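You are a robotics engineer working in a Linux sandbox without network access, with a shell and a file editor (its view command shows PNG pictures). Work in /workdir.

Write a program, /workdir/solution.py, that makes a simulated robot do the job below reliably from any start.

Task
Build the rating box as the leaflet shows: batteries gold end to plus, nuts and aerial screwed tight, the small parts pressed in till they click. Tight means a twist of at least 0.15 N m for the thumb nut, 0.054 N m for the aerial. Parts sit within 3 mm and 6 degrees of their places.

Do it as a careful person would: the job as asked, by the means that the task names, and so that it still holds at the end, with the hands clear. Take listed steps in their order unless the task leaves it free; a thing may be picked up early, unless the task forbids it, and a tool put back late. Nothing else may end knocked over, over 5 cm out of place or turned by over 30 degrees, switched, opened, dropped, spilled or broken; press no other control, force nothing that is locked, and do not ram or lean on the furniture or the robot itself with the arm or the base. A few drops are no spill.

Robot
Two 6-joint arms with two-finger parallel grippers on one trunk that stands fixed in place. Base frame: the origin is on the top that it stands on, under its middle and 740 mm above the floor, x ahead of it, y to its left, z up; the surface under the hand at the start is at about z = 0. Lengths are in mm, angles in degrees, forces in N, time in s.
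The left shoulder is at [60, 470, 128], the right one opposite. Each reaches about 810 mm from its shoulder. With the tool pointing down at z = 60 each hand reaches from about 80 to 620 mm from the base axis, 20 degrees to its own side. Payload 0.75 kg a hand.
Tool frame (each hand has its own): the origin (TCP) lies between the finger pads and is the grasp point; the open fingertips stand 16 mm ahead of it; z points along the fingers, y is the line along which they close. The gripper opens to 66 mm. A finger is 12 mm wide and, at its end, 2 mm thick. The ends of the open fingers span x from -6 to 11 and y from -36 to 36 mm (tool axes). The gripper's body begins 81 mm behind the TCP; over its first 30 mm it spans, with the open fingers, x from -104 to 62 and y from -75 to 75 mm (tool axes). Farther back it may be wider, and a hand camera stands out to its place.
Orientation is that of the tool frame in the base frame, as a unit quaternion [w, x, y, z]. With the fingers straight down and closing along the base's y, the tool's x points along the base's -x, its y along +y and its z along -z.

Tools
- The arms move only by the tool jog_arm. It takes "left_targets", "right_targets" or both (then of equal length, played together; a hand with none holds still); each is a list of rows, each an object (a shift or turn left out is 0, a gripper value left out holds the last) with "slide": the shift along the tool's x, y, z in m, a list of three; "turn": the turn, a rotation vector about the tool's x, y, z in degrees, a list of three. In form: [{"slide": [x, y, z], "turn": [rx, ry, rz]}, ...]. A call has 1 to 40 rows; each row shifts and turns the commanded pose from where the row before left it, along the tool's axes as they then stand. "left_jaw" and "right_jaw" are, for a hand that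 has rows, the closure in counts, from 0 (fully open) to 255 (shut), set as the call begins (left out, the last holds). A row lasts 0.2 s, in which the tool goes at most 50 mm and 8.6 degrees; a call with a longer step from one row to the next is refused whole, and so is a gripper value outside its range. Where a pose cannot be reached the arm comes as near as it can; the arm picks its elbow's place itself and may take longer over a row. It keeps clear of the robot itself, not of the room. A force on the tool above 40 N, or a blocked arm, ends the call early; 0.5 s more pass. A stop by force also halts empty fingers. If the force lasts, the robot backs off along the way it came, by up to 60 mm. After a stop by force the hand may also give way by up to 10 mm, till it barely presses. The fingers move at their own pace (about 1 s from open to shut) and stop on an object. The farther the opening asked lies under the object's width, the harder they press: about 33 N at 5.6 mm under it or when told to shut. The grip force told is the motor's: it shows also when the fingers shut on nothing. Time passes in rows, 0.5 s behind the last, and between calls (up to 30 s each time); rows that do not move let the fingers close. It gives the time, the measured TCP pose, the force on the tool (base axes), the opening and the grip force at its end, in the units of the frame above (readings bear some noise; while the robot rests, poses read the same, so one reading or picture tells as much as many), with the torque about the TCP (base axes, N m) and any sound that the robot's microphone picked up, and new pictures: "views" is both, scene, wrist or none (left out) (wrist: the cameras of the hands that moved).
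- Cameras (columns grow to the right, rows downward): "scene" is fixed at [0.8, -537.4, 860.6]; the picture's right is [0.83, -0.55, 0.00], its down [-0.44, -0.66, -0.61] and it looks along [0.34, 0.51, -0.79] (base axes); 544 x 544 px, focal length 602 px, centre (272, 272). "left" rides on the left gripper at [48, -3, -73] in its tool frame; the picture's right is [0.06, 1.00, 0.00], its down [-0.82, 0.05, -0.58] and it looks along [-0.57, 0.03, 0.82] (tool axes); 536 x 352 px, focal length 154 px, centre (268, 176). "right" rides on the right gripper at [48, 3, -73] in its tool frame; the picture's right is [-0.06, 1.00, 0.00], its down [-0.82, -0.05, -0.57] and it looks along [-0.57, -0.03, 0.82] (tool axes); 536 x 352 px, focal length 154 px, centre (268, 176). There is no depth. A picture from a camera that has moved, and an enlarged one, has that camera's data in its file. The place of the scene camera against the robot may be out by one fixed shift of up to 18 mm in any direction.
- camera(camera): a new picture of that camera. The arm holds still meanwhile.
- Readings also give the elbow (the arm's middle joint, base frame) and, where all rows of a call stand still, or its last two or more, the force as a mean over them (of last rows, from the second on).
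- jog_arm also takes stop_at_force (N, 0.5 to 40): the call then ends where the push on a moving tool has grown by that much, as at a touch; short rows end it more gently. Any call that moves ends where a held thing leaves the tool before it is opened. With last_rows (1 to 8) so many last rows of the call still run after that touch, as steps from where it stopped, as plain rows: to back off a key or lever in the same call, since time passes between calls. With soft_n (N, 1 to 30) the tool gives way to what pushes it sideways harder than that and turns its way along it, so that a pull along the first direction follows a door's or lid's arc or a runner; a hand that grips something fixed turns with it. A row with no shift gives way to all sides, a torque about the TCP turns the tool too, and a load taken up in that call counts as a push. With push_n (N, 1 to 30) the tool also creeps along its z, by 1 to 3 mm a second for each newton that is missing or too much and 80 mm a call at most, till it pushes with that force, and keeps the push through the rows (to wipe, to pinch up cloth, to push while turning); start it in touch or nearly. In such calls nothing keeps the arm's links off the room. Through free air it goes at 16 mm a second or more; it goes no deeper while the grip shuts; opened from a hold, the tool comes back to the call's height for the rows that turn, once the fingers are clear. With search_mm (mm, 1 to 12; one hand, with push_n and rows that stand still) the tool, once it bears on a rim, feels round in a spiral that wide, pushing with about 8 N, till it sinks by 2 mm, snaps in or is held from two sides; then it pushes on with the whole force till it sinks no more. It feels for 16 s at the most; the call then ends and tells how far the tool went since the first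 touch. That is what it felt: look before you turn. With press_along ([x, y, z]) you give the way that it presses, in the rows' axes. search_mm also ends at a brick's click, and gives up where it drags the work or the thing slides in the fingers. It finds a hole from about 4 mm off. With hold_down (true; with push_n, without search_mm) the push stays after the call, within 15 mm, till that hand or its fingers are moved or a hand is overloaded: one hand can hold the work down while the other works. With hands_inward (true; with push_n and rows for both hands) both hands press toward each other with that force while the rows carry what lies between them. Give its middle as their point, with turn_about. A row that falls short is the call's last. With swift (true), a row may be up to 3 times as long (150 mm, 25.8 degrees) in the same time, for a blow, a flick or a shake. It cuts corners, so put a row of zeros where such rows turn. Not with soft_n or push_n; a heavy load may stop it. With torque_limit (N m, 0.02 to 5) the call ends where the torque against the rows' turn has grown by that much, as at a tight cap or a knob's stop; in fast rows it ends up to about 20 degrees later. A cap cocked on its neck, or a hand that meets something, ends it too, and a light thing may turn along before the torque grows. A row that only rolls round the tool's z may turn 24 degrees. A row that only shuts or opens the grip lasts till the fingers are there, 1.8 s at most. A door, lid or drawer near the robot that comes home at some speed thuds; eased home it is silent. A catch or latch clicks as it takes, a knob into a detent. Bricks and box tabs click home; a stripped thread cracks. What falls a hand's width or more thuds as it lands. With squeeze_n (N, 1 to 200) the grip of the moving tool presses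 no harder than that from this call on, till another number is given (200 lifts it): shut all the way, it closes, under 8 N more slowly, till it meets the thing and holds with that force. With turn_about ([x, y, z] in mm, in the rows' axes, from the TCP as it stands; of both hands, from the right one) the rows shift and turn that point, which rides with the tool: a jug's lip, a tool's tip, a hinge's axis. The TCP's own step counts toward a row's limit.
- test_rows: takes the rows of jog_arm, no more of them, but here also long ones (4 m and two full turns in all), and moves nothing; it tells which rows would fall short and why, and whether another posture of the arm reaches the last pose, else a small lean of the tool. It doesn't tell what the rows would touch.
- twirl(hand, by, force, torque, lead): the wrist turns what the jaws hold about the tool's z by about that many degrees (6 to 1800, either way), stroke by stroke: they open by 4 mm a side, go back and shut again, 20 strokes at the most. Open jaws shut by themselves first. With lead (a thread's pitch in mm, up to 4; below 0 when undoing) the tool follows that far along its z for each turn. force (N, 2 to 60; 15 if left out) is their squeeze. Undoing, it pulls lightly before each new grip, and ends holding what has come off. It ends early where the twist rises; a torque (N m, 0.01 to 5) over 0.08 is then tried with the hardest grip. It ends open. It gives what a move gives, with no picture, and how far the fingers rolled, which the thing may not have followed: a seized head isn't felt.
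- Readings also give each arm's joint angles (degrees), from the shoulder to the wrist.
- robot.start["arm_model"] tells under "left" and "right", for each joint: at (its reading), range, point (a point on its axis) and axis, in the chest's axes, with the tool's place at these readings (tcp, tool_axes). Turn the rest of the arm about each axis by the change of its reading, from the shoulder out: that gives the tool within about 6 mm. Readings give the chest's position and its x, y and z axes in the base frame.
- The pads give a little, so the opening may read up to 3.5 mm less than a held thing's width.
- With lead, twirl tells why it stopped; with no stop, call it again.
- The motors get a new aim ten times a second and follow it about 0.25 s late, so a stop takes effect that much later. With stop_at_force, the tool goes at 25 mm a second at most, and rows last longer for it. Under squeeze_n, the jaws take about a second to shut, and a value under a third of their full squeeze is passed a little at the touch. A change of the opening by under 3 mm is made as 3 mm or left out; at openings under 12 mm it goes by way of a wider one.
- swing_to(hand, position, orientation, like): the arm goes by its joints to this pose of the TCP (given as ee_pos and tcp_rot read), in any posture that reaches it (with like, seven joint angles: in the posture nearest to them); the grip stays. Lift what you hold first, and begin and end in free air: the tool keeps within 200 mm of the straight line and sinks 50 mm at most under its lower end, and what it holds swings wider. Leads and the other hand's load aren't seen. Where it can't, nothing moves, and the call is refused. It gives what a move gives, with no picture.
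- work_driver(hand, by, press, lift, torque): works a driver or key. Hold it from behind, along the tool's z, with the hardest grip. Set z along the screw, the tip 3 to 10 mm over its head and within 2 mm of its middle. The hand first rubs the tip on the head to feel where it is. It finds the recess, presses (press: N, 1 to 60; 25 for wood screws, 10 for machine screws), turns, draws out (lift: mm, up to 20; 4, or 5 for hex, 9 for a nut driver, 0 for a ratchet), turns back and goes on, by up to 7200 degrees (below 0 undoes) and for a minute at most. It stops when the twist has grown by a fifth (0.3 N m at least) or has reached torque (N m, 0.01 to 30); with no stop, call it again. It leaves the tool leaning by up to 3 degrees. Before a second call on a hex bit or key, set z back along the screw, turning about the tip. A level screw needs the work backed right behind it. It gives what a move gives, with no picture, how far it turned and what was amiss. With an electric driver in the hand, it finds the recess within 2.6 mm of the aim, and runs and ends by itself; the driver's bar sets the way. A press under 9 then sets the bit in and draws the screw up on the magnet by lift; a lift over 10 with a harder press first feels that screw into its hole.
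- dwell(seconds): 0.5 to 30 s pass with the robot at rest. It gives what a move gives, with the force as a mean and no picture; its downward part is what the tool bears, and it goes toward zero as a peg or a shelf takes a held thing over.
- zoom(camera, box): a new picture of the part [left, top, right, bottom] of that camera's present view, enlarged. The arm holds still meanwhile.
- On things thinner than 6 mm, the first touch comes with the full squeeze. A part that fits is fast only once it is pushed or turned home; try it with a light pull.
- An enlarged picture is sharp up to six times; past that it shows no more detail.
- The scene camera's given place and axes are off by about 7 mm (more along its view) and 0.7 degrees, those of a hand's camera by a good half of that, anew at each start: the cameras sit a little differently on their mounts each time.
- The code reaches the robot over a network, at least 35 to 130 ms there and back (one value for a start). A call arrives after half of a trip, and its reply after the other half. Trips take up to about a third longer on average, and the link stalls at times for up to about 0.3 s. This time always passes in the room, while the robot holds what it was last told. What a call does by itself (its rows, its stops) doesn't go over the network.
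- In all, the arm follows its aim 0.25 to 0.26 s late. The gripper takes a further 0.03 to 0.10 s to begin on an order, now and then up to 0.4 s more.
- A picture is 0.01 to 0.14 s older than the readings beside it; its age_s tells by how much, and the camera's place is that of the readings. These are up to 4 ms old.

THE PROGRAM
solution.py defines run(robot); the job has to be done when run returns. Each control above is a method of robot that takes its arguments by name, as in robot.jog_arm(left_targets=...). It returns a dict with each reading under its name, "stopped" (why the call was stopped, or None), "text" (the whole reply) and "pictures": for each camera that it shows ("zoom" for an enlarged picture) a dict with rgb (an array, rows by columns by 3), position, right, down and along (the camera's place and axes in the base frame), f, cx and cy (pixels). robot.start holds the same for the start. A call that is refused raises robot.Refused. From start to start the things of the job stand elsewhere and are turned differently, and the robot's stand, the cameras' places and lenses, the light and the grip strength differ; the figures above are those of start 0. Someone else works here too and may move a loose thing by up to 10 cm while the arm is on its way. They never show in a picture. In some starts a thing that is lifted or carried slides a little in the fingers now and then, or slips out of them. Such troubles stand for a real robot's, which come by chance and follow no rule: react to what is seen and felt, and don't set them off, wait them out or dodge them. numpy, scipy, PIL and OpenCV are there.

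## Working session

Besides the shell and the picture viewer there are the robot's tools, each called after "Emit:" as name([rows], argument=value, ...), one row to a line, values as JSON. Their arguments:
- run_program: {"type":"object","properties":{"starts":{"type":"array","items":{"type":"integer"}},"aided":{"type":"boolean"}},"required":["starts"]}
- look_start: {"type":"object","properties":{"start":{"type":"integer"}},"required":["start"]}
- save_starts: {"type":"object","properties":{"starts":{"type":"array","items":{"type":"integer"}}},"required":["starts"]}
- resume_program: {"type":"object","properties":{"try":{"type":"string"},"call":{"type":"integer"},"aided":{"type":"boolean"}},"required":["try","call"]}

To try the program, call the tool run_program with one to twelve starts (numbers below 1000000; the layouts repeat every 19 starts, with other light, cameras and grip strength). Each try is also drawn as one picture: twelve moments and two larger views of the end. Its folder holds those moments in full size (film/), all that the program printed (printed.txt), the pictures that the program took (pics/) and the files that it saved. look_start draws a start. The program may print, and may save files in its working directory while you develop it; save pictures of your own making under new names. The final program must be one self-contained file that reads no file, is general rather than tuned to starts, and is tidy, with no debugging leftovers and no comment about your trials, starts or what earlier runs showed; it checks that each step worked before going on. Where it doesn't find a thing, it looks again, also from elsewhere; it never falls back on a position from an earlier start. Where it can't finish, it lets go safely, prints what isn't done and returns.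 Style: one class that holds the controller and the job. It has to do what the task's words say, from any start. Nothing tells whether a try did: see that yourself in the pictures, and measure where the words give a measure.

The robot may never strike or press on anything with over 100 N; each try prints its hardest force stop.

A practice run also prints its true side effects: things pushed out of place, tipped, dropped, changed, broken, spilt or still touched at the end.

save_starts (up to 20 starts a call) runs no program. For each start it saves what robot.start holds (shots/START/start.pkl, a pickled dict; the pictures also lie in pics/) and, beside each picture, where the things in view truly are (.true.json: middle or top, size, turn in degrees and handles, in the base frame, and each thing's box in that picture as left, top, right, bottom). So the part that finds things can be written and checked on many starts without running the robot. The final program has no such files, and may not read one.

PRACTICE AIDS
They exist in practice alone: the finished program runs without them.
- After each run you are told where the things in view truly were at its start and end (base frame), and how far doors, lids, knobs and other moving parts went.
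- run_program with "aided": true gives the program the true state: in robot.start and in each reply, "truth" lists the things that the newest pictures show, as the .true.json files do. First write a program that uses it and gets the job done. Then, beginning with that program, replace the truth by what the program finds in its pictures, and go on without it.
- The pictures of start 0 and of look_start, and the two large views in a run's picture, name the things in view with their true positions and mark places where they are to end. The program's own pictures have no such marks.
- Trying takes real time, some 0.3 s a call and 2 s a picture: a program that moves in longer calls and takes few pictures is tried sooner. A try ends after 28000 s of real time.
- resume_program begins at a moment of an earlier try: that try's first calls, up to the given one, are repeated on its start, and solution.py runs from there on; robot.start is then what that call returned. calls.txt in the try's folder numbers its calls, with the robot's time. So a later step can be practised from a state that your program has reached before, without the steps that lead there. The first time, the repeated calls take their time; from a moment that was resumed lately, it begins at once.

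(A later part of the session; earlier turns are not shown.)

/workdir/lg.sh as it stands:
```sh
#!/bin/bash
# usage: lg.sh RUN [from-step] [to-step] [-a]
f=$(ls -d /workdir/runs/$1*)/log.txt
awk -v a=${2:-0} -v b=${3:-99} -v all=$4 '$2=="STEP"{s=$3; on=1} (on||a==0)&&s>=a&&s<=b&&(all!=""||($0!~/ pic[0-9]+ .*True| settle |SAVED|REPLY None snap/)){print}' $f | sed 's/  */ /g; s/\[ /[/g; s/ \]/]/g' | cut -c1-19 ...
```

```bash
cd /workdir && ./lg.sh 043_start0 14 14 -a | head -120; wc -l src/*.py
```

```text
516 STEP 14 lens
516 PLAN lens left cost 5.3 final False from [255. 45. 20.] to None pitch 0 0s
519 pic121 lens True score 0.91 share 0.82 moved [2.4 -0.2 0. -0.1 -0.2 0.]
521 settle 2 [-0.9 0. -0.5] [0.1 0.1 0.3]
522 pic122 lens True score 0.92 share 0.85 moved [-0.1 -0.3 0. -0.1 -0.1 1.7]
528 settle 6 [-0. 0.4 0.5] [-0.3 -0.1 0.1]
530 CLASP lens open 14.4 pad [2.7 -0. 14.7]
536 pic123 lens True score 0.80 share 0.76 moved [0.1 -0.6 -0.1 2.8 0. 2.3]
536 RECEIVE held [2.7 -0. 2.8] grip z 27.5
536 held [2.7 -0. 2.8]
537 pic124 lens True score 0.76 share 0.85 moved [0.4 0. 1.9 -1.1 0. -0.3]
539 settle 2 [0.3 0.4 0.3] [-0.1 0.1 0.]
539 held [4.1 -1.8 2.8]
540 pic125 lens True score 0.69 share 0.87 moved [-0.2 0. -1.4 -2. -0.1 0.8]
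541 settle 1 [-0. -0.1 0.3] [0. 0.1 -0.2]
545 held [3.6 -1.7 1.5]
546 pic126 lens True score 0.62 share 0.84 moved [-0. 0. -0.5 -0.4 -0. 0.3]
548 settle 2 [-0.6 0.4 -1.4] [-0. -0.3 0.2]
548 held [3.2 -1.6 1.5]
549 pic127 lens False score 0.57 share 0.83 moved [0. 0. 0. -0. 0. 0.]
549 RECEIVED left [3.2 -1.6 1.5]
552 SETDOWN lens [170. 20. 20.]
554 pic128 lens True score 0.89 share 0.73 moved [-0. 0. -0.3 -0.4 -0.2 -0.]
555 settle 1 [0.1 -0.9 0.3] [-0.1 0. -0.4]
556 PUSH 4 F [0.1 -0.5 9.3] open 14.4 
559 LETGO z 16.3 rose [-0.3 3.1 34.7]
560 SETBACK RuntimeError: the right camera does not show the lens ['hand_over', 'receive', 'close_in']
561 PLAN lens left cost 5.3 final False from [170. 19. 20.] to None pitch 0 0s
563 pic129 lens True score 0.91 share 0.87 moved [-1.1 4.3 -0.3 -0.1 -0. 0.7]
564 settle 1 [0.5 -0.3 -0.8] [-0.3 0.2 0.1]
565 pic130 lens True score 0.92 share 0.88 moved [-0.1 -0.6 0.1 -0.1 -0.1 -0.1]
566 settle 1 [-0. -0.4 0.4] [0.3 -0.1 -0.1]
568 CLASP lens open 14.4 pad [2.3 0. 14.6]
574 pic131 lens True score 0.78 share 0.76 moved [0.7 1.6 -0.8 2.5 -0. 2.3]
574 RECEIVE held [1.2 0.1 0.5] grip z 28.6
574 held [1.2 0.1 0.5]
575 pic132 lens True score 0.76 share 0.81 moved [-0.5 -0. 2.1 -1.1 0.1 -0.4]
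577 settle 2 [0.7 -0.5 -0.] [0.1 0. -0.1]
577 held [3. -1. 0.5]
578 pic133 lens True score 0.74 share 0.76 moved [-0.5 -0. -1. -0.8 0.1 -0.2]
579 settle 1 [0.3 -0.4 -0.2] [0. 0.3 -0.2]
583 held [3.2 -0. -1.4]
584 pic134 lens True score 0.67 share 0.80 moved [0.9 0. -0.3 -0.3 0. 0.1]
588 settle 4 [-0.6 -0.2 -0.] [0.2 0.2 -0.1]
588 held [2.3 -0.5 -1.4]
589 pic135 lens False score 0.54 share 0.76 moved [0. 0. 0. 0. 0. -0.]
589 RECEIVED left [2.3 -0.5 -1.4]
592 SETDOWN lens [170. 20. 20.]
594 pic136 lens True score 0.85 share 0.70 moved [0.2 -0.6 1.3 -0.4 -0.2 0.]
595 settle 1 [-0.2 -0.6 0.6] [0.1 0. -0.2]
596 PUSH 4 F [0.2 -1.4 4.1] open 14.4 
599 LETGO z 17.8 rose [0.5 3.4 31.5]
600 SETBACK RuntimeError: the right camera does not show the lens ['hand_over', 'receive', 'close_in']
601 PLAN lens left cost 5.3 final False from [170. 19. 20.] to None pitch 0 0s
603 pic137 lens True score 0.93 share 0.88 moved [-1.6 5.3 -0.3 -0.3 -0.1 0.3]
604 settle 1 [0.3 -1.2 1.] [-0.1 0. -0.2]
605 pic138 lens True score 0.92 share 0.87 moved [-0. -0.6 -0. -0. -0. -0.]
608 settle 3 [0.6 -0.1 -0.2] [-0. 0. -0.1]
610 CLASP lens open 14.4 pad [2.9 -0. 15.7]
616 pic139 lens True score 0.81 share 0.75 moved [0.4 -0.3 -0.4 2.3 -0. 1.9]
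616 RECEIVE held [2.4 -0. 3.5] grip z 27.5
616 held [2.4 -0. 3.5]
617 pic140 lens True score 0.75 share 0.88 moved [-1.1 -0.1 1. -2.4 0.1 0.1]
619 settle 2 [1.6 -0.6 -0.8] [-0. 0.2 -0.3]
619 held [4.2 -0.1 3.5]
620 pic141 lens True score 0.73 share 0.85 moved [0.7 0.1 -1. -1.3 0. 1.1]
621 settle 1 [-0.9 -0.2 0.5] [0. -0.1 0.2]
625 held [3. 0. 2.]
626 pic142 lens True score 0.66 share 0.84 moved [0.1 -0. -1.3 -0.3 -0. 0.3]
629 settle 3 [0.7 -0.4 0.4] [-0.2 0.2 -0.2]
629 held [1.9 0.8 2.]
630 pic143 lens False score 0.59 share 0.83 moved [0. 0. 0. -0. -0. 0.]
630 RECEIVED left [1.9 0.8 2.]
633 SETDOWN lens [170. 20. 20.]
635 pic144 lens True score 0.89 share 0.72 moved [0. 0.1 -0.1 -0.5 -0.2 -0.]
636 settle 1 [0.8 -0.7 0.7] [-0.4 0.1 -0.2]
637 PUSH 4 F [-0.4 0.6 7.3] open 14.4 
640 LETGO z 18.7 rose [-0.3 2.7 36.5]
641 SETBACK RuntimeError: the right camera does not show the lens ['hand_over', 'receive', 'close_in']
642 PLAN lens left cost 5.3 final False from [171. 19. 20.] to None pitch 0 0s
644 pic145 lens True score 0.91 share 0.87 moved [-0.2 4.8 -0.1 0. -0.1 0.1]
645 settle 1 [-1.7 0.3 -1.3] [-0. 0.2 0.1]
646 pic146 lens True score 0.89 share 0.86 moved [-0.2 -0.5 0.1 -0.1 -0. 0.4]
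648 settle 2 [0. 0.2 -1.1] [-0. -0. 0.2]
651 CLASP lens open 14.4 pad [2.6 0. 14.5]
657 pic147 lens True score 0.80 share 0.81 moved [0.1 -0.6 -0. 2.9 0. 2.1]
657 RECEIVE held [2.5 -0.1 2.5] grip z 27.5
657 held [2.5 -0.1 2.5]
658 pic148 lens True score 0.71 share 0.89 moved [-0.9 -0. 0.9 -2.2 0.1 -0.5]
659 settle 1 [-0.9 -0.2 0.4] [0.1 -0.1 -0.2]
659 held [4.3 -0.2 2.5]
660 pic149 lens True score 0.72 share 0.85 moved [0.6 0. -0.6 -0.6 0. 0.3]
662 settle 2 [0.5 -0.5 0.2] [0.2 -0.1 -0.2]
666 held [3.7 -0.2 1.1]
667 pic150 lens True score 0.64 share 0.84 moved [0.1 0. -0.9 -0.4 0.1 0.3]
669 settle 2 [0.3 -0.3 0.4] [-0.1 -0.1 -0.]
669 held [3. 0.3 1.1]
670 pic151 lens False score 0.56 share 0.84 moved [0. 0. 0. -0. -0. 0.]
670 RECEIVED left [3. 0.3 1.1]
673 SETDOWN lens [170. 20. 20.]
675 pic152 lens True score 0.89 share 0.73 moved [0. 0. -0.2 -0.5 -0.1 0.]
676 settle 1 [-0.3 -0.6 0.1] [-0.1 -0.2 0.]
677 PUSH 4 F [-0.4 0.8 5.6] open 14.4 
680 LETGO z 19.1 rose [-0.6 2.6 34.2]
681 SETBACK RuntimeError: the right camera does not show the lens ['hand_over', 'receive', 'close_in']
681 END 14 fitted, setbacks 4 pics 152 wall 245 robot 233 cpu 12
682 FINAL chassis [362.0, 14.0] -83.0 | knob [-113. 3. 62.] yaw -31 tilt 0 | blue [66. 4. 54.] yaw -54 tilt 0 | green [32. 3. 54.] yaw 177 tilt 0 | yellow [-4. 3. 54.] yaw -90 tilt 0 | orang
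  189 src/a_head.py
  316 src/b_shapes.py
  293 src/c_vision.py
  290 src/d_class.py
  158 src/e_motion.py
  163 src/f_survey.py
  113 src/g_plan.py
  324 src/h_handle.py
   62 src/i_job.py
 1908 total
```

```bash
cd /workdir && cat src/a_head.py src/b_shapes.py
```

```text
"""Builds the rating box with two soft arms, guided by the cameras on the hands."""
import math
import re
from types import SimpleNamespace

import cv2
import numpy as np
from scipy.linalg import block_diag
from scipy.spatial.transform import Rotation

# Lengths are in mm, angles in degrees, forces in N. Poses are 4 x 4 matrices.

# ---------------------------------------------------------------- poses


def rotation(vector):
    """The rotation matrix of a rotation vector."""
    return cv2.Rodrigues(np.radians(np.asarray(vector, float)))[0]


def turn_of(matrix):
    """The rotation vector of a rotation matrix or pose."""
    return Rotation.from_matrix(matrix[:3, :3]).as_rotvec(degrees=True)


def pose(x=0.0, y=0.0, z=0.0, rx=0.0, ry=0.0, rz=0.0):
    """A shift together with a rotation vector."""
    out = np.eye(4)
    out[:3, :3] = rotation((rx, ry, rz))
    out[:3, 3] = x, y, z
    return out


def twist_of(matrix):
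    """The six numbers that pose() makes this pose from."""
    return np.concatenate([matrix[:3, 3], turn_of(matrix)])


def inverse(matrix):
    out = np.eye(4)
    out[:3, :3] = matrix[:3, :3].T
    out[:3, 3] = -out[:3, :3] @ matrix[:3, 3]
    return out


def carry(matrix, points):
    return np.asarray(points, float) @ matrix[:3, :3].T + matrix[:3, 3]


def shifted(matrix, x=0.0, y=0.0, z=0.0):
    """The pose moved along the base axes."""
    return pose(x, y, z) @ matrix


def heading(matrix):
    return math.degrees(math.atan2(matrix[1, 0], matrix[0, 0]))


def wrap(angle):
    return (angle + 180.0) % 360.0 - 180.0


def norm(vector):
    return float(np.linalg.norm(vector))


def pointing_down(x, y, z, yaw=0.0, pitch=0.0):
    """A tool pose with the fingers down; pitch leans it about the closing axis."""
    return pose(x, y, z, rz=yaw) @ pose(ry=180.0 + pitch)


# ---------------------------------------------------------------- the arms

SIDE = {"left": 1.0, "right": -1.0}
OTHER = {"left": "right", "right": "left"}
SHOULDER = {"left": np.array([60.0, 470.0, 128.0]), "right": np.array([60.0, -470.0, 128.0])}
UPPER_ARM = (59.55, 300.0)
FOREARM = 300.0
WRIST_TO_TCP = 199.7
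JOINT_LOW = np.array([-170.0, -100.0, 20.0, -170.0, -100.0, -168.0])
JOINT_HIGH = np.array([170.0, 67.0, 172.0, 170.0, 122.0, 168.0])
FRICTION = np.array([0.35, 0.68, 0.33, 0.12, 0.12, 0.38])  # lag of a moving joint behind its aim
SAG = np.array([0.0, 0.13, 0.08, 1.0, 1.5, 0.0])  # degrees for each N m of weight
GIVE = np.array([0.0, 0.13, 0.28, 1.0, 1.5, 0.0])  # degrees for each N m that a push adds
FULL_OPENING = 66.0
FINGERTIP = 16.0


def arm_frames(hand, q):
    """The tool's pose at these joint angles, and a point and the direction of each axis."""
    side = SIDE[hand]
    shoulder = SHOULDER[hand]
    waist = rotation((0, 0, -side * q[0]))
    elbow = shoulder + waist @ rotation((0, q[1], 0)) @ (UPPER_ARM[0], 0, UPPER_ARM[1])
    forearm = waist @ rotation((0, q[1] + q[2] - 90, 0))
    wrist = elbow + FOREARM * forearm[:, 0]
    rolled = forearm @ rotation((-side * q[3], 0, 0))
    palm = rolled @ rotation((0, q[4], 0)) @ rotation((-side * q[5], 0, 0))
    tool = np.eye(4)
    tool[:3, :3] = palm[:, ::-1] * (-1, 1, 1)
    tool[:3, 3] = wrist + WRIST_TO_TCP * palm[:, 0]
    points = np.array([shoulder, shoulder, elbow, wrist, wrist, wrist])
    axes = np.array([(0, 0, -side), waist[:, 1], waist[:, 1], -side * forearm[:, 0],
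                     rolled[:, 1], -side * palm[:, 0]])
    return tool, points, axes


def tool_at(hand, q):
    return arm_frames(hand, q)[0]


def joints_at(hand, tool, near=None):
    """The elbow-up joint angles for a tool pose, or None if it is too far."""
    side = SIDE[hand]
    x, y, z = tool[:3, 3] - WRIST_TO_TCP * tool[:3, 2] - SHOULDER[hand]
    upper = math.hypot(*UPPER_ARM)
    span = math.sqrt(x * x + y * y + z * z)
    if not 20.0 < span < upper + FOREARM:
        return None
    lift = math.atan2(z, math.hypot(x, y))
    at_shoulder = math.acos((upper ** 2 + span ** 2 - FOREARM ** 2) / (2 * upper * span))
    at_wrist = math.acos((FOREARM ** 2 + span ** 2 - upper ** 2) / (2 * FOREARM * span))
    q1 = -side * math.degrees(math.atan2(y, x))
    q2 = math.degrees(math.atan2(UPPER_ARM[1], UPPER_ARM[0]) - lift - at_shoulder)
    q3 = math.degrees(at_wrist - lift) + 90 - q2
    forearm = rotation((0, 0, -side * q1)) @ rotation((0, q2 + q3 - 90, 0))
    palm = forearm.T @ (tool[:3, 2::-1] * (1, 1, -1))
    q4 = -side * math.degrees(math.atan2(palm[1, 0], -palm[2, 0]))
    q5 = math.degrees(math.acos(np.clip(palm[0, 0], -1, 1)))
    q6 = -side * math.degrees(math.atan2(palm[0, 1], palm[0, 2]))
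    q = np.array([q1, q2, q3, q4, q5, q6])
    if near is not None:
        flipped = np.array([q1, q2, q3, wrap(q4 + 180), -q5, wrap(q6 + 180)])
        q = min((q, flipped), key=lambda option: norm(wrap(option - near)))
        q = near + wrap(q - near)
    return q


def weight_torques(hand, q):
    """What the arm's own weight puts on each joint, in N m."""
    tool, points, axes = arm_frames(hand, q)
    masses = ((0.8, 0.3 * points[1] + 0.7 * points[2], 2), (0.75, 0.45 * points[2] + 0.55 * points[3], 3),
              (0.9, carry(tool, (-15, 0, -105)), 6))
    torques = np.zeros(6)
    for mass, centre, joints in masses:
        arms = (centre - points[:joints]) / 1000
        torques[:joints] += 9.81 * mass * (arms[:, 0] * axes[:joints, 1] - arms[:, 1] * axes[:joints, 0])
    return torques


def joint_effects(hand, q):
    """How the tool shifts and turns, in base axes, for a degree at each joint."""
    tool, points, axes = arm_frames(hand, q)
    return np.vstack([np.radians(np.cross(axes, tool[:3, 3] - points)).T, axes.T])


def read_joints(hand, reply):
    """The joint angles that agree best with the rounded readings of joints and tool."""
    q = np.delete(np.array(reply[hand + "_joint angles"], float), 2)
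    w, x, y, z = reply[hand + "_tcp_rot"]
    tool = tool_at(hand, q)
    turn = turn_of(Rotation.from_quat([x, y, z, w]).as_matrix() @ tool[:3, :3].T)
    miss = np.concatenate([reply[hand + "_ee_pos"] - tool[:3, 3], turn])
    weights = np.array([0.5, 0.5, 0.5, 0.9, 0.9, 0.9])
    effects = joint_effects(hand, q) * weights[:, None]
    return q + np.linalg.solve(effects.T @ effects + np.eye(6), effects.T @ (miss * weights))


def levered(effects, offset):
    """Shifts and turns of a frame, as they show at a point this far from its origin."""
    return np.vstack([effects[:3] + np.radians(np.cross(effects[3:].T, offset)).T, effects[3:]])


def rows_between(hand, start, end, pace):
    """The rows of jog_arm that lead straight from one set of joint angles to another."""
    count = 1
    while True:
        tools = [tool_at(hand, q) for q in np.linspace(start, end, count + 1)]
        steps = np.array([twist_of(inverse(one) @ two) for one, two in zip(tools, tools[1:])])
        excess = max(np.linalg.norm(steps[:, :3], axis=1).max() / pace, np.linalg.norm(steps[:, 3:], axis=1).max() / 8.3)
        if excess <= 1:
            return [{"slide": (step[:3] / 1000).tolist(), "turn": step[3:].tolist()} for step in steps]
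        count = math.ceil(count * excess)


def camera_pose(shot):
    out = pose(*shot["position"])
    out[:3, :3] = Rotation.from_matrix(np.array([shot["right"], shot["down"], shot["along"]], float).T).as_matrix()
    return out


# ---------------------------------------------------------------- shapes


def block(colour, x, y, z, edges="tv"):
    """A box. Its edges to look for: t top rim, b bottom rim, v uprights, h rim of a hole."""
    low, high = np.array([x, y, z], float).T
    return SimpleNamespace(round=False, low=low, high=high, colour=colour, edges=edges)


def drum(colour, radius, z, edges="tbv", at=(0.0, 0.0)):
    """A cylinder along z."""
    solid = block(colour, (at[0] - radius, at[0] + radius), (at[1] - radius, at[1] + radius), z, edges)
    solid.round, solid.radius, solid.centre = True, radius, np.array(at, float)
    return solid


def about(middle, half):
    return middle - half, middle + half


def on(height):
    """The z range of a mark or a hole drawn on a face."""
    return height - 0.5, height + 0.02


def corners(low, high):
    return np.array([(x, y, z) for x in (low[0], high[0]) for y in (low[1], high[1]) for z in (low[2], high[2])])


def rim_points(solid, top):
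    """Points whose hull is the solid, cut off at this height."""
    if not solid.round:
        return corners(solid.low, (*solid.high[:2], top))
    angles = np.linspace(0, 2 * math.pi, 12, endpoint=False)
    rim = solid.centre + solid.radius * np.column_stack([np.cos(angles), np.sin(angles)])
    return np.array([(*point, z) for point in rim for z in (solid.low[2], top)])


def bounds(shape):
    return np.min([solid.low for solid in shape], 0), np.max([solid.high for solid in shape], 0)


def middle_of(shape, placed):
    return carry(placed, np.mean(bounds(shape), 0))


def first_hit(shape, origins, rays):
    """How many ray lengths away each ray enters the shape (inf if never), and which solid."""
    rays = np.where(np.abs(rays) < 1e-9, 1e-9, rays)
    origins = np.broadcast_to(origins, rays.shape)
    depths = np.empty((len(shape), len(rays)))
    for index, solid in enumerate(shape):
        one, two = (solid.low - origins) / rays, (solid.high - origins) / rays
        enter, leave = np.minimum(one, two).max(1), np.maximum(one, two).min(1)
        if solid.round:
            offset = origins[:, :2] - solid.centre
            square = (rays[:, :2] ** 2).sum(1)
            middle = -(offset * rays[:, :2]).sum(1) / square
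            half = np.sqrt(np.maximum(middle ** 2 - ((offset ** 2).sum(1) - solid.radius ** 2) / square, 0))
            enter, leave = np.maximum(enter, middle - half), np.minimum(leave, middle + half)
        depths[index] = np.where((leave > enter) & (leave > 0), enter, np.inf)
    return depths.min(0), depths.argmin(0)


def hidden(shape, points, eye):
    """Which points the shape hides from the eye, all in the shape's frame."""
    rays = points - eye
    return first_hit(shape, eye, rays)[0] < 1 - 0.7 / np.linalg.norm(rays, axis=1)


def distance_to(shape, points):
    """The distance of each point from the shape, below zero inside it."""
    nearest = np.full(len(points), np.inf)
    for solid in shape:
        gaps = np.maximum(solid.low - points, points - solid.high)
        if solid.round:
            gaps = np.column_stack([np.hypot(*(points[:, :2] - solid.centre).T) - solid.radius, gaps[:, 2]])
        nearest = np.minimum(nearest, np.linalg.norm(np.maximum(gaps, 0), axis=1) + np.minimum(gaps.max(1), 0))
    return nearest


def along_line(start, end, step):
    """Points along a line, each followed by the line's direction."""
    start, end = np.asarray(start, float), np.asarray(end, float)
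    length = norm(end - start)
    count = int(np.clip(length / step, 1, 110))
    shares = (np.arange(count)[:, None] + 0.5) / count
    return np.hstack([start + shares * (end - start), np.tile((end - start) / length, (count, 1))])


def outline(shape, eye, step):
    """Points, directions and the edge's number along the edges that the eye can see, in the shape's frame."""
    edges = []
    for solid in shape:
        rims = [z for flag, z in (("t", solid.high[2]), ("h", solid.high[2]), ("b", solid.low[2])) if flag in solid.edges]
        if solid.round:
            way = eye[:2] - solid.centre
            facing = math.atan2(way[1], way[0])
            arc = 1.7 if "h" in solid.edges else math.pi
            count = int(np.clip(2 * arc * solid.radius / step, 6, 48))
            angles = facing + arc * (2 * (np.arange(count) + 0.5) / count - 1)
            cos, sin, zero = np.cos(angles), np.sin(angles), np.zeros(count)
            lines = [np.column_stack([solid.centre[0] + solid.radius * cos, solid.centre[1] + solid.radius * sin,
                                      zero + z, -sin, cos, zero]) for z in rims]
            graze = math.acos(min(1.0, solid.radius / norm(way)))
            feet = [solid.centre + solid.radius * np.array([math.cos(angle), math.sin(angle)])
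                    for angle in (facing - graze, facing + graze)]
        else:
            feet = corners(solid.low, solid.high)[[0, 2, 6, 4], :2]
            lines = [along_line((*feet[i - 1], z), (*feet[i], z), step) for z in rims for i in range(4)]
        if "v" in solid.edges:
            lines += [along_line((*foot, solid.low[2]), (*foot, solid.high[2]), step) for foot in feet]
        edges += [np.column_stack([line, np.full(len(line), len(edges) + number)]) for number, line in enumerate(lines)]
    edges = np.vstack(edges)
    return edges[~hidden(shape, edges[:, :3], eye)]


def finger_edges(opening):
    """The edges of both fingers that show against the table, in the tool's frame."""
    lines = []
    for side in (-1, 1):
        for start, end, step in (((9.3, 2.8, 13.7), (15.2, 16.2, -16.2), 2.0), ((7.4, -0.1, 16.0), (0.5, -0.1, 16.0), 1.0),
                                 ((-2.1, 0.2, 13.0), (-17.7, 4.6, -29.7), 2.5)):
            ends = (np.array([start, end]) + (0, opening / 2, 0)) * (1, side, 1)
            lines.append(along_line(*ends, step))
    return np.pad(np.vstack(lines), ((0, 0), (0, 1)))


def finger_core(lines, opening):
    """For each point on a finger's edge, a point well inside that finger."""
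    return np.column_stack([np.full(len(lines), 2.0), np.sign(lines[:, 1]) * (opening / 2 + 6), np.full(len(lines), -8.0)])


def finger_slices(opening, side, heights):
    """The corners of a finger's cross sections at these z of the tool."""
    points = []
    for z in heights:
        back = FINGERTIP - z
        points += [(x, side * (opening / 2 + y), z) for x in (-1.0 - 0.365 * back, 8.9 + 0.2 * back)
                   for y in (0.1 * back, 1.8 + 0.447 * back)]
    return np.array(points)


def finger_root(opening, side):
    return corners((-30.0, opening / 2 + 6, -62.0), (28.0, opening / 2 + 60, -44.0)) * (1, side, 1)


def finger_blocks(opening, held):
    """Blocks round the fingers, in the frame of the thing that they hold in this pose."""
    pieces = [carry(inverse(held), finger_slices(opening, side, span)) for side in (-1, 1) for span in ((17, 10), (10, 0), (0, -20))]
    return [block("any", *zip(piece.min(0), piece.max(0))) for piece in pieces]


def gripper_points(opening):
    """Points on the fingers, the gripper's body and the camera, in the tool's frame."""
    parts = []
    for side in (-1, 1):
        slices = finger_slices(opening, side, (16, 13, 10, 6, 2, -3, -9, -16, -24, -33, -44))
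        parts += [slices, (slices[0::4] + slices[2::4]) / 2, (slices[1::4] + slices[3::4]) / 2,
                  np.clip(finger_root(opening, side), -75, 75)]
    body = np.mgrid[-104:62.1:16.6, -75:75.1:18.75, -111:-80:30].reshape(3, -1).T
    wrist = np.mgrid[-45:46:45, -45:46:45, -240:-139:50].reshape(3, -1).T
    return np.vstack(parts + [body, wrist, [(55, 0, -68)]])


# ---------------------------------------------------------------- the things of the job

DECK = 9.3  # top of the chassis plate
ROOF = 43.7  # top of the hood, from its own foot
STUDS = (-152.0, 152.0)
CELLS = (-108.1, -44.1)
BUTTON_COLOURS = ("red", "orange", "yellow", "green", "blue")
BUTTON_HOLES = tuple(-74.0 + 35.0 * index for index in range(5))
ROW = 4.0  # y of the hood's row of holes
LEAFLET_LEAN = 60.0
KNOB_SHAFT, LENS_HOLE, AERIAL_STUD = -113.3, 98.0, 122.0

SHAPES = {
    "chassis": [block("dark", (-172, 172), (-36, 36), (0, DECK))]
    + [block("dark", about(x, 11.8), (-24.5, 24.5), (DECK, 12.2), "") for x in STUDS]
    + [drum("metal", 3.0, (12, 64.2), "v", (x, 0)) for x in STUDS]
    + [drum("pale", 4.1, (DECK, 20), "tv", (x, y)) for x in (16, 104) for y in (-14, 14)]
    + [drum("pale", 2.0, (20, 26), "v", at) for at in ((16, -14), (104, 14))]
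    + [block("metal", about(x + end, 1.35), (-6.05, 6.05), (DECK, 24.4), "t") for x in CELLS for end in (-27.4, 27.4)]
    + [block("red", about(x + 21.1, 4.4), about(-16.2, 4.4), on(DECK), "t") for x in CELLS],
    "hood": [block("pale", (-167.2, 167.2), (-28.1, 28.1), (0, ROOF))]
    + [drum("dark", 10.1, on(ROOF), "h", (x, ROW)) for x in BUTTON_HOLES]
    + [drum("dark", 3.3, on(ROOF), "h", (x, 0)) for x in STUDS]
    + [drum("dark", 4.6, on(ROOF), "h", (LENS_HOLE, ROW)),
       drum("brass", 2.5, (ROOF, 53), "v", (AERIAL_STUD, ROW)),
       drum("metal", 2.85, (ROOF, 55), "tv", (KNOB_SHAFT, ROW)),
       block("dark", (-91.3, 83.3), (-24, -13.4), on(ROOF), "t")],
    "leaflet": [block("pale", (0, 297), (-210, 210), (-3, 0))],
    "board": [block("green", (-52, 52), (-21, 21), (0, 2), "t"),
              drum("any", 2.6, on(2), "h", (-44, -14)), drum("any", 2.6, on(2), "h", (44, 14)),
              block("dark", about(-24.3, 11.4), (-5.55, 5.55), (2, 7.6), "tb"),
              block("any", about(-24.3, 9.3), (-3.3, 3.3), on(7.6), ""),
              block("dark", about(2, 6), (-6, 6), (2, 3.5), "t"),
              drum("dark", 6.2, (2, 8), "tbv", (28, 0))],
    "battery": [drum("blue", 7, (-24.9, 9.7)), drum("brass", 7, (9.7, 24.1), "tv")],
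    "radio": [block("dark", (-9, 9), (-3, 3), (0, 6), ""), block("blue", (-13, 13), (-11, 11), (6, 8), "tb"),
              block("metal", (-12.15, 12.15), (-10.1, 10.1), (8, 16), "tv")],
    "buzzer": [drum("dark", 3.4, (0, 5.4), "v"), drum("dark", 8.8, (5.4, 15)), drum("pale", 1.7, on(15), "t")],
    "nut": [drum("brass", 7.1, (0, 7.3), "v"), drum("brass", 10.8, (7.3, 18)), drum("any", 2.8, on(18), "t")],
    "knob": [drum("dark", 10.3, (0, 17.1)), drum("pale", 8.05, (17.1, 18.4), "t")],
    "lens": [drum("pale", 8.05, (5.2, 20)), drum("dark", 4.5, (1.4, 5.2), "bv"), drum("dark", 3.3, (0, 1.4), "b")],
    "aerial": [drum("dark", 7.5, (0, 27.4)), drum("dark", 4.1, (27.4, 72), "tv"), drum("dark", 3.0, (72, 75), "t")],
    "mast": [drum("dark", 60, (0, 50)), drum("dark", 42, (50, 900))],
    "arm base": [drum("dark", 108, (0, 22)), drum("dark", 72, (22, 170))],
}
SHAPES.update({colour: [drum(colour, 9.5, (0, 11), "v"), drum(colour, 13.2, (11, 19.3)), drum(colour, 10.5, (19.3, 23.6), "t")]
               for colour in BUTTON_COLOURS})

OWN_COLOUR = {"chassis": "dark", "hood": "pale", "board": "green", "battery": "blue", "radio": "pale",
              "buzzer": "dark", "nut": "brass", "knob": "dark", "lens": "pale", "aerial": "dark",
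              **{colour: colour for colour in BUTTON_COLOURS}}
ROUND = ("battery", "buzzer", "nut", "knob", "lens", "aerial") + BUTTON_COLOURS
KINDS = ("chassis", "hood", "board", "battery", "battery", "radio", "buzzer", "nut", "nut") + BUTTON_COLOURS + ("knob", "lens", "aerial")
LAID_OUT = {"board": pose(z=18), "battery": pose(z=15, ry=90), "lens": pose(z=20, rx=180),
            "aerial": pose(z=4)}

# How each thing is held: the height on it of the point between the pads, and that point in the tool's frame.
HOLDS = {"hood": (31, (2, 0, 2)), "board": (1, (3, 0, 11)), "battery": (0, (3, 0, 12.5)), "radio": (11, (3, 0, 11.5)),
         "buzzer": (10, (3, 0, 11)), "nut": (12.6, (1, 0, 8)), "knob": (10, (3, 0, 10)), "lens": (12.5, (3, 0, 15)),
         "aerial": (23, (1, 0, 12)), **{colour: (16, (3, 0, 14)) for colour in BUTTON_COLOURS}}
# How far above its seat each part first meets its base, and how far above it a loose part comes to rest once it is in.
ENTRIES = {"battery": (10.5, 5.5), "board": (6, 0), "radio": (6, 3.5), "buzzer": (5.5, 1), "hood": (15, 0), "nut": (11.2, 6.1),
           "knob": (11.5, 1), "lens": (5.2, 1), "aerial": (9.3, 5), **{colour: (11, 2) for colour in BUTTON_COLOURS}}
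CLICKING = ("battery", "radio", "buzzer", "knob", "lens") + BUTTON_COLOURS
TWISTS = {"nut": (0.2, 0.16), "aerial": (0.09, 0.062)}  # in N m: what to ask for, and what will do if the fingers slip
PITCHES = (0, -10, 10, -20, 20, -32, 35, -55)


def variants(kind, placed):
    """The poses that are as good as this one."""
    return [placed @ pose(rz=spin) for spin in range(0, 360, 15 if kind in ROUND else 180 if kind == "radio" else 360)]


def grips_of(kind, placed):
    """Ways to hold a thing that lies in this pose: a name for the grip, the thing's pose spun to suit it, the tool's pose."""
    height, pad = HOLDS[kind]
    point = carry(placed, (0, 0, height))
    standing = kind in ROUND and abs(placed[2, 2]) > 0.95
    if kind in ROUND and kind != "battery" and not standing:
        pad = (3, 0, 12)
    pad = np.maximum(pad, (0, 0, FINGERTIP + 2.5 - point[2]))
    if kind in ROUND:
        across = np.cross(placed[:3, 2], (0, 0, 1))
    else:
        across = placed[:3, int(kind != "radio" or abs(placed[2, 1]) < abs(placed[2, 0]) + 0.2)]
    along = math.degrees(math.atan2(across[1], across[0])) + 90
    for yaw in range(0, 360, 15) if standing else (along, along + 180):
        closing = placed[:3, :3].T @ rotation((0, 0, yaw))[:, 1]
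        spun = placed @ pose(rz=math.degrees(math.atan2(-closing[0], closing[1]))) if kind in ROUND else placed
        for pitch in PITCHES:
            yield (pitch, standing or yaw), spun, pointing_down(*point, yaw, pitch) @ pose(*-pad)


def upright_grip(kind):
    """The tool's pose in the frame of a standing thing that it holds from straight above."""
    height, pad = HOLDS[kind]
    return pointing_down(0, 0, height) @ pose(*np.negative(pad))


def width_of(kind, grip):
    """How far apart the fingers are with this grip, the tool's pose in the thing's frame."""
    return np.ptp(bounds(SHAPES[kind]), axis=0)[np.abs(grip[:3, 1]).argmax()]


def resting(kind, turn):
    """The pose of a thing that is turned so and touches the table."""
    points = np.vstack([rim_points(solid, solid.high[2]) for solid in SHAPES[kind]])
    return shifted(turn, *-middle_of(SHAPES[kind], turn)[:2], -carry(turn, points)[:, 2].min())


def laid_out(kind):
    return [LAID_OUT.get(kind, pose())]


def any_rest(kind):
    """All the ways in which a thing may lie: as it was laid out, or on a side of its hull that is under its middle."""
    if kind in ("chassis", "hood"):
        return [pose()]
    shape = SHAPES[kind]
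    volumes = [np.prod(solid.high - solid.low) for solid in shape]
    middle = np.average([(solid.low + solid.high) / 2 for solid in shape], 0, volumes)
    leans = np.radians(np.arange(181))
    rests = laid_out(kind)
    for axis in (0, 1) if kind == "radio" else (0,):
        points = np.vstack([corners(solid.low, solid.high) for solid in shape]) - middle
        heights = (np.outer(np.sin(leans), points[:, axis]) - np.outer(np.cos(leans), points[:, 2])).max(1)
        padded = np.pad(heights, 1, "reflect")
        for lean in np.flatnonzero((heights < padded[:-2]) & (heights <= padded[2:])):
            rest = resting(kind, pose(rx=lean) if axis else pose(ry=lean))
            if all(abs(rest[2, 2] - other[2, 2]) + abs(rest[2, 0] - other[2, 0]) + abs(rest[2, 3] - other[2, 3]) / 30 > 0.15 for other in rests):
                rests.append(rest)
    return rests


def on_table(kind, shift, turn):
    """How far the pose of a thing on the table may be out, given that for its place and heading."""
    raised = kind in LAID_OUT and kind != "lens"
    lean = 0.7 if kind in ("battery", "aerial") else 0.05
    return shift, shift, 1.0 if raised else 0.2, lean, lean, turn


# The leaflet's steps: what goes where on which base.
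STEPS = ([("battery", "chassis", pose(x, 0, 20.8, ry=90)) for x in CELLS]
         + [("board", "chassis", pose(60, 0, 20)), ("radio", "board", pose(-24.3, 0, 2)), ("buzzer", "board", pose(28, 0, 2.6)),
            ("hood", "chassis", pose(z=DECK))]
         + [("nut", "hood", pose(x, 0, ROOF)) for x in STUDS]
         + [(colour, "hood", pose(x, ROW, ROOF - 11)) for colour, x in zip(BUTTON_COLOURS, BUTTON_HOLES)]
         + [("knob", "hood", pose(KNOB_SHAFT, ROW, ROOF + 0.6)), ("lens", "hood", pose(LENS_HOLE, ROW, ROOF - 5.2)),
            ("aerial", "hood", pose(AERIAL_STUD, ROW, ROOF))])
```

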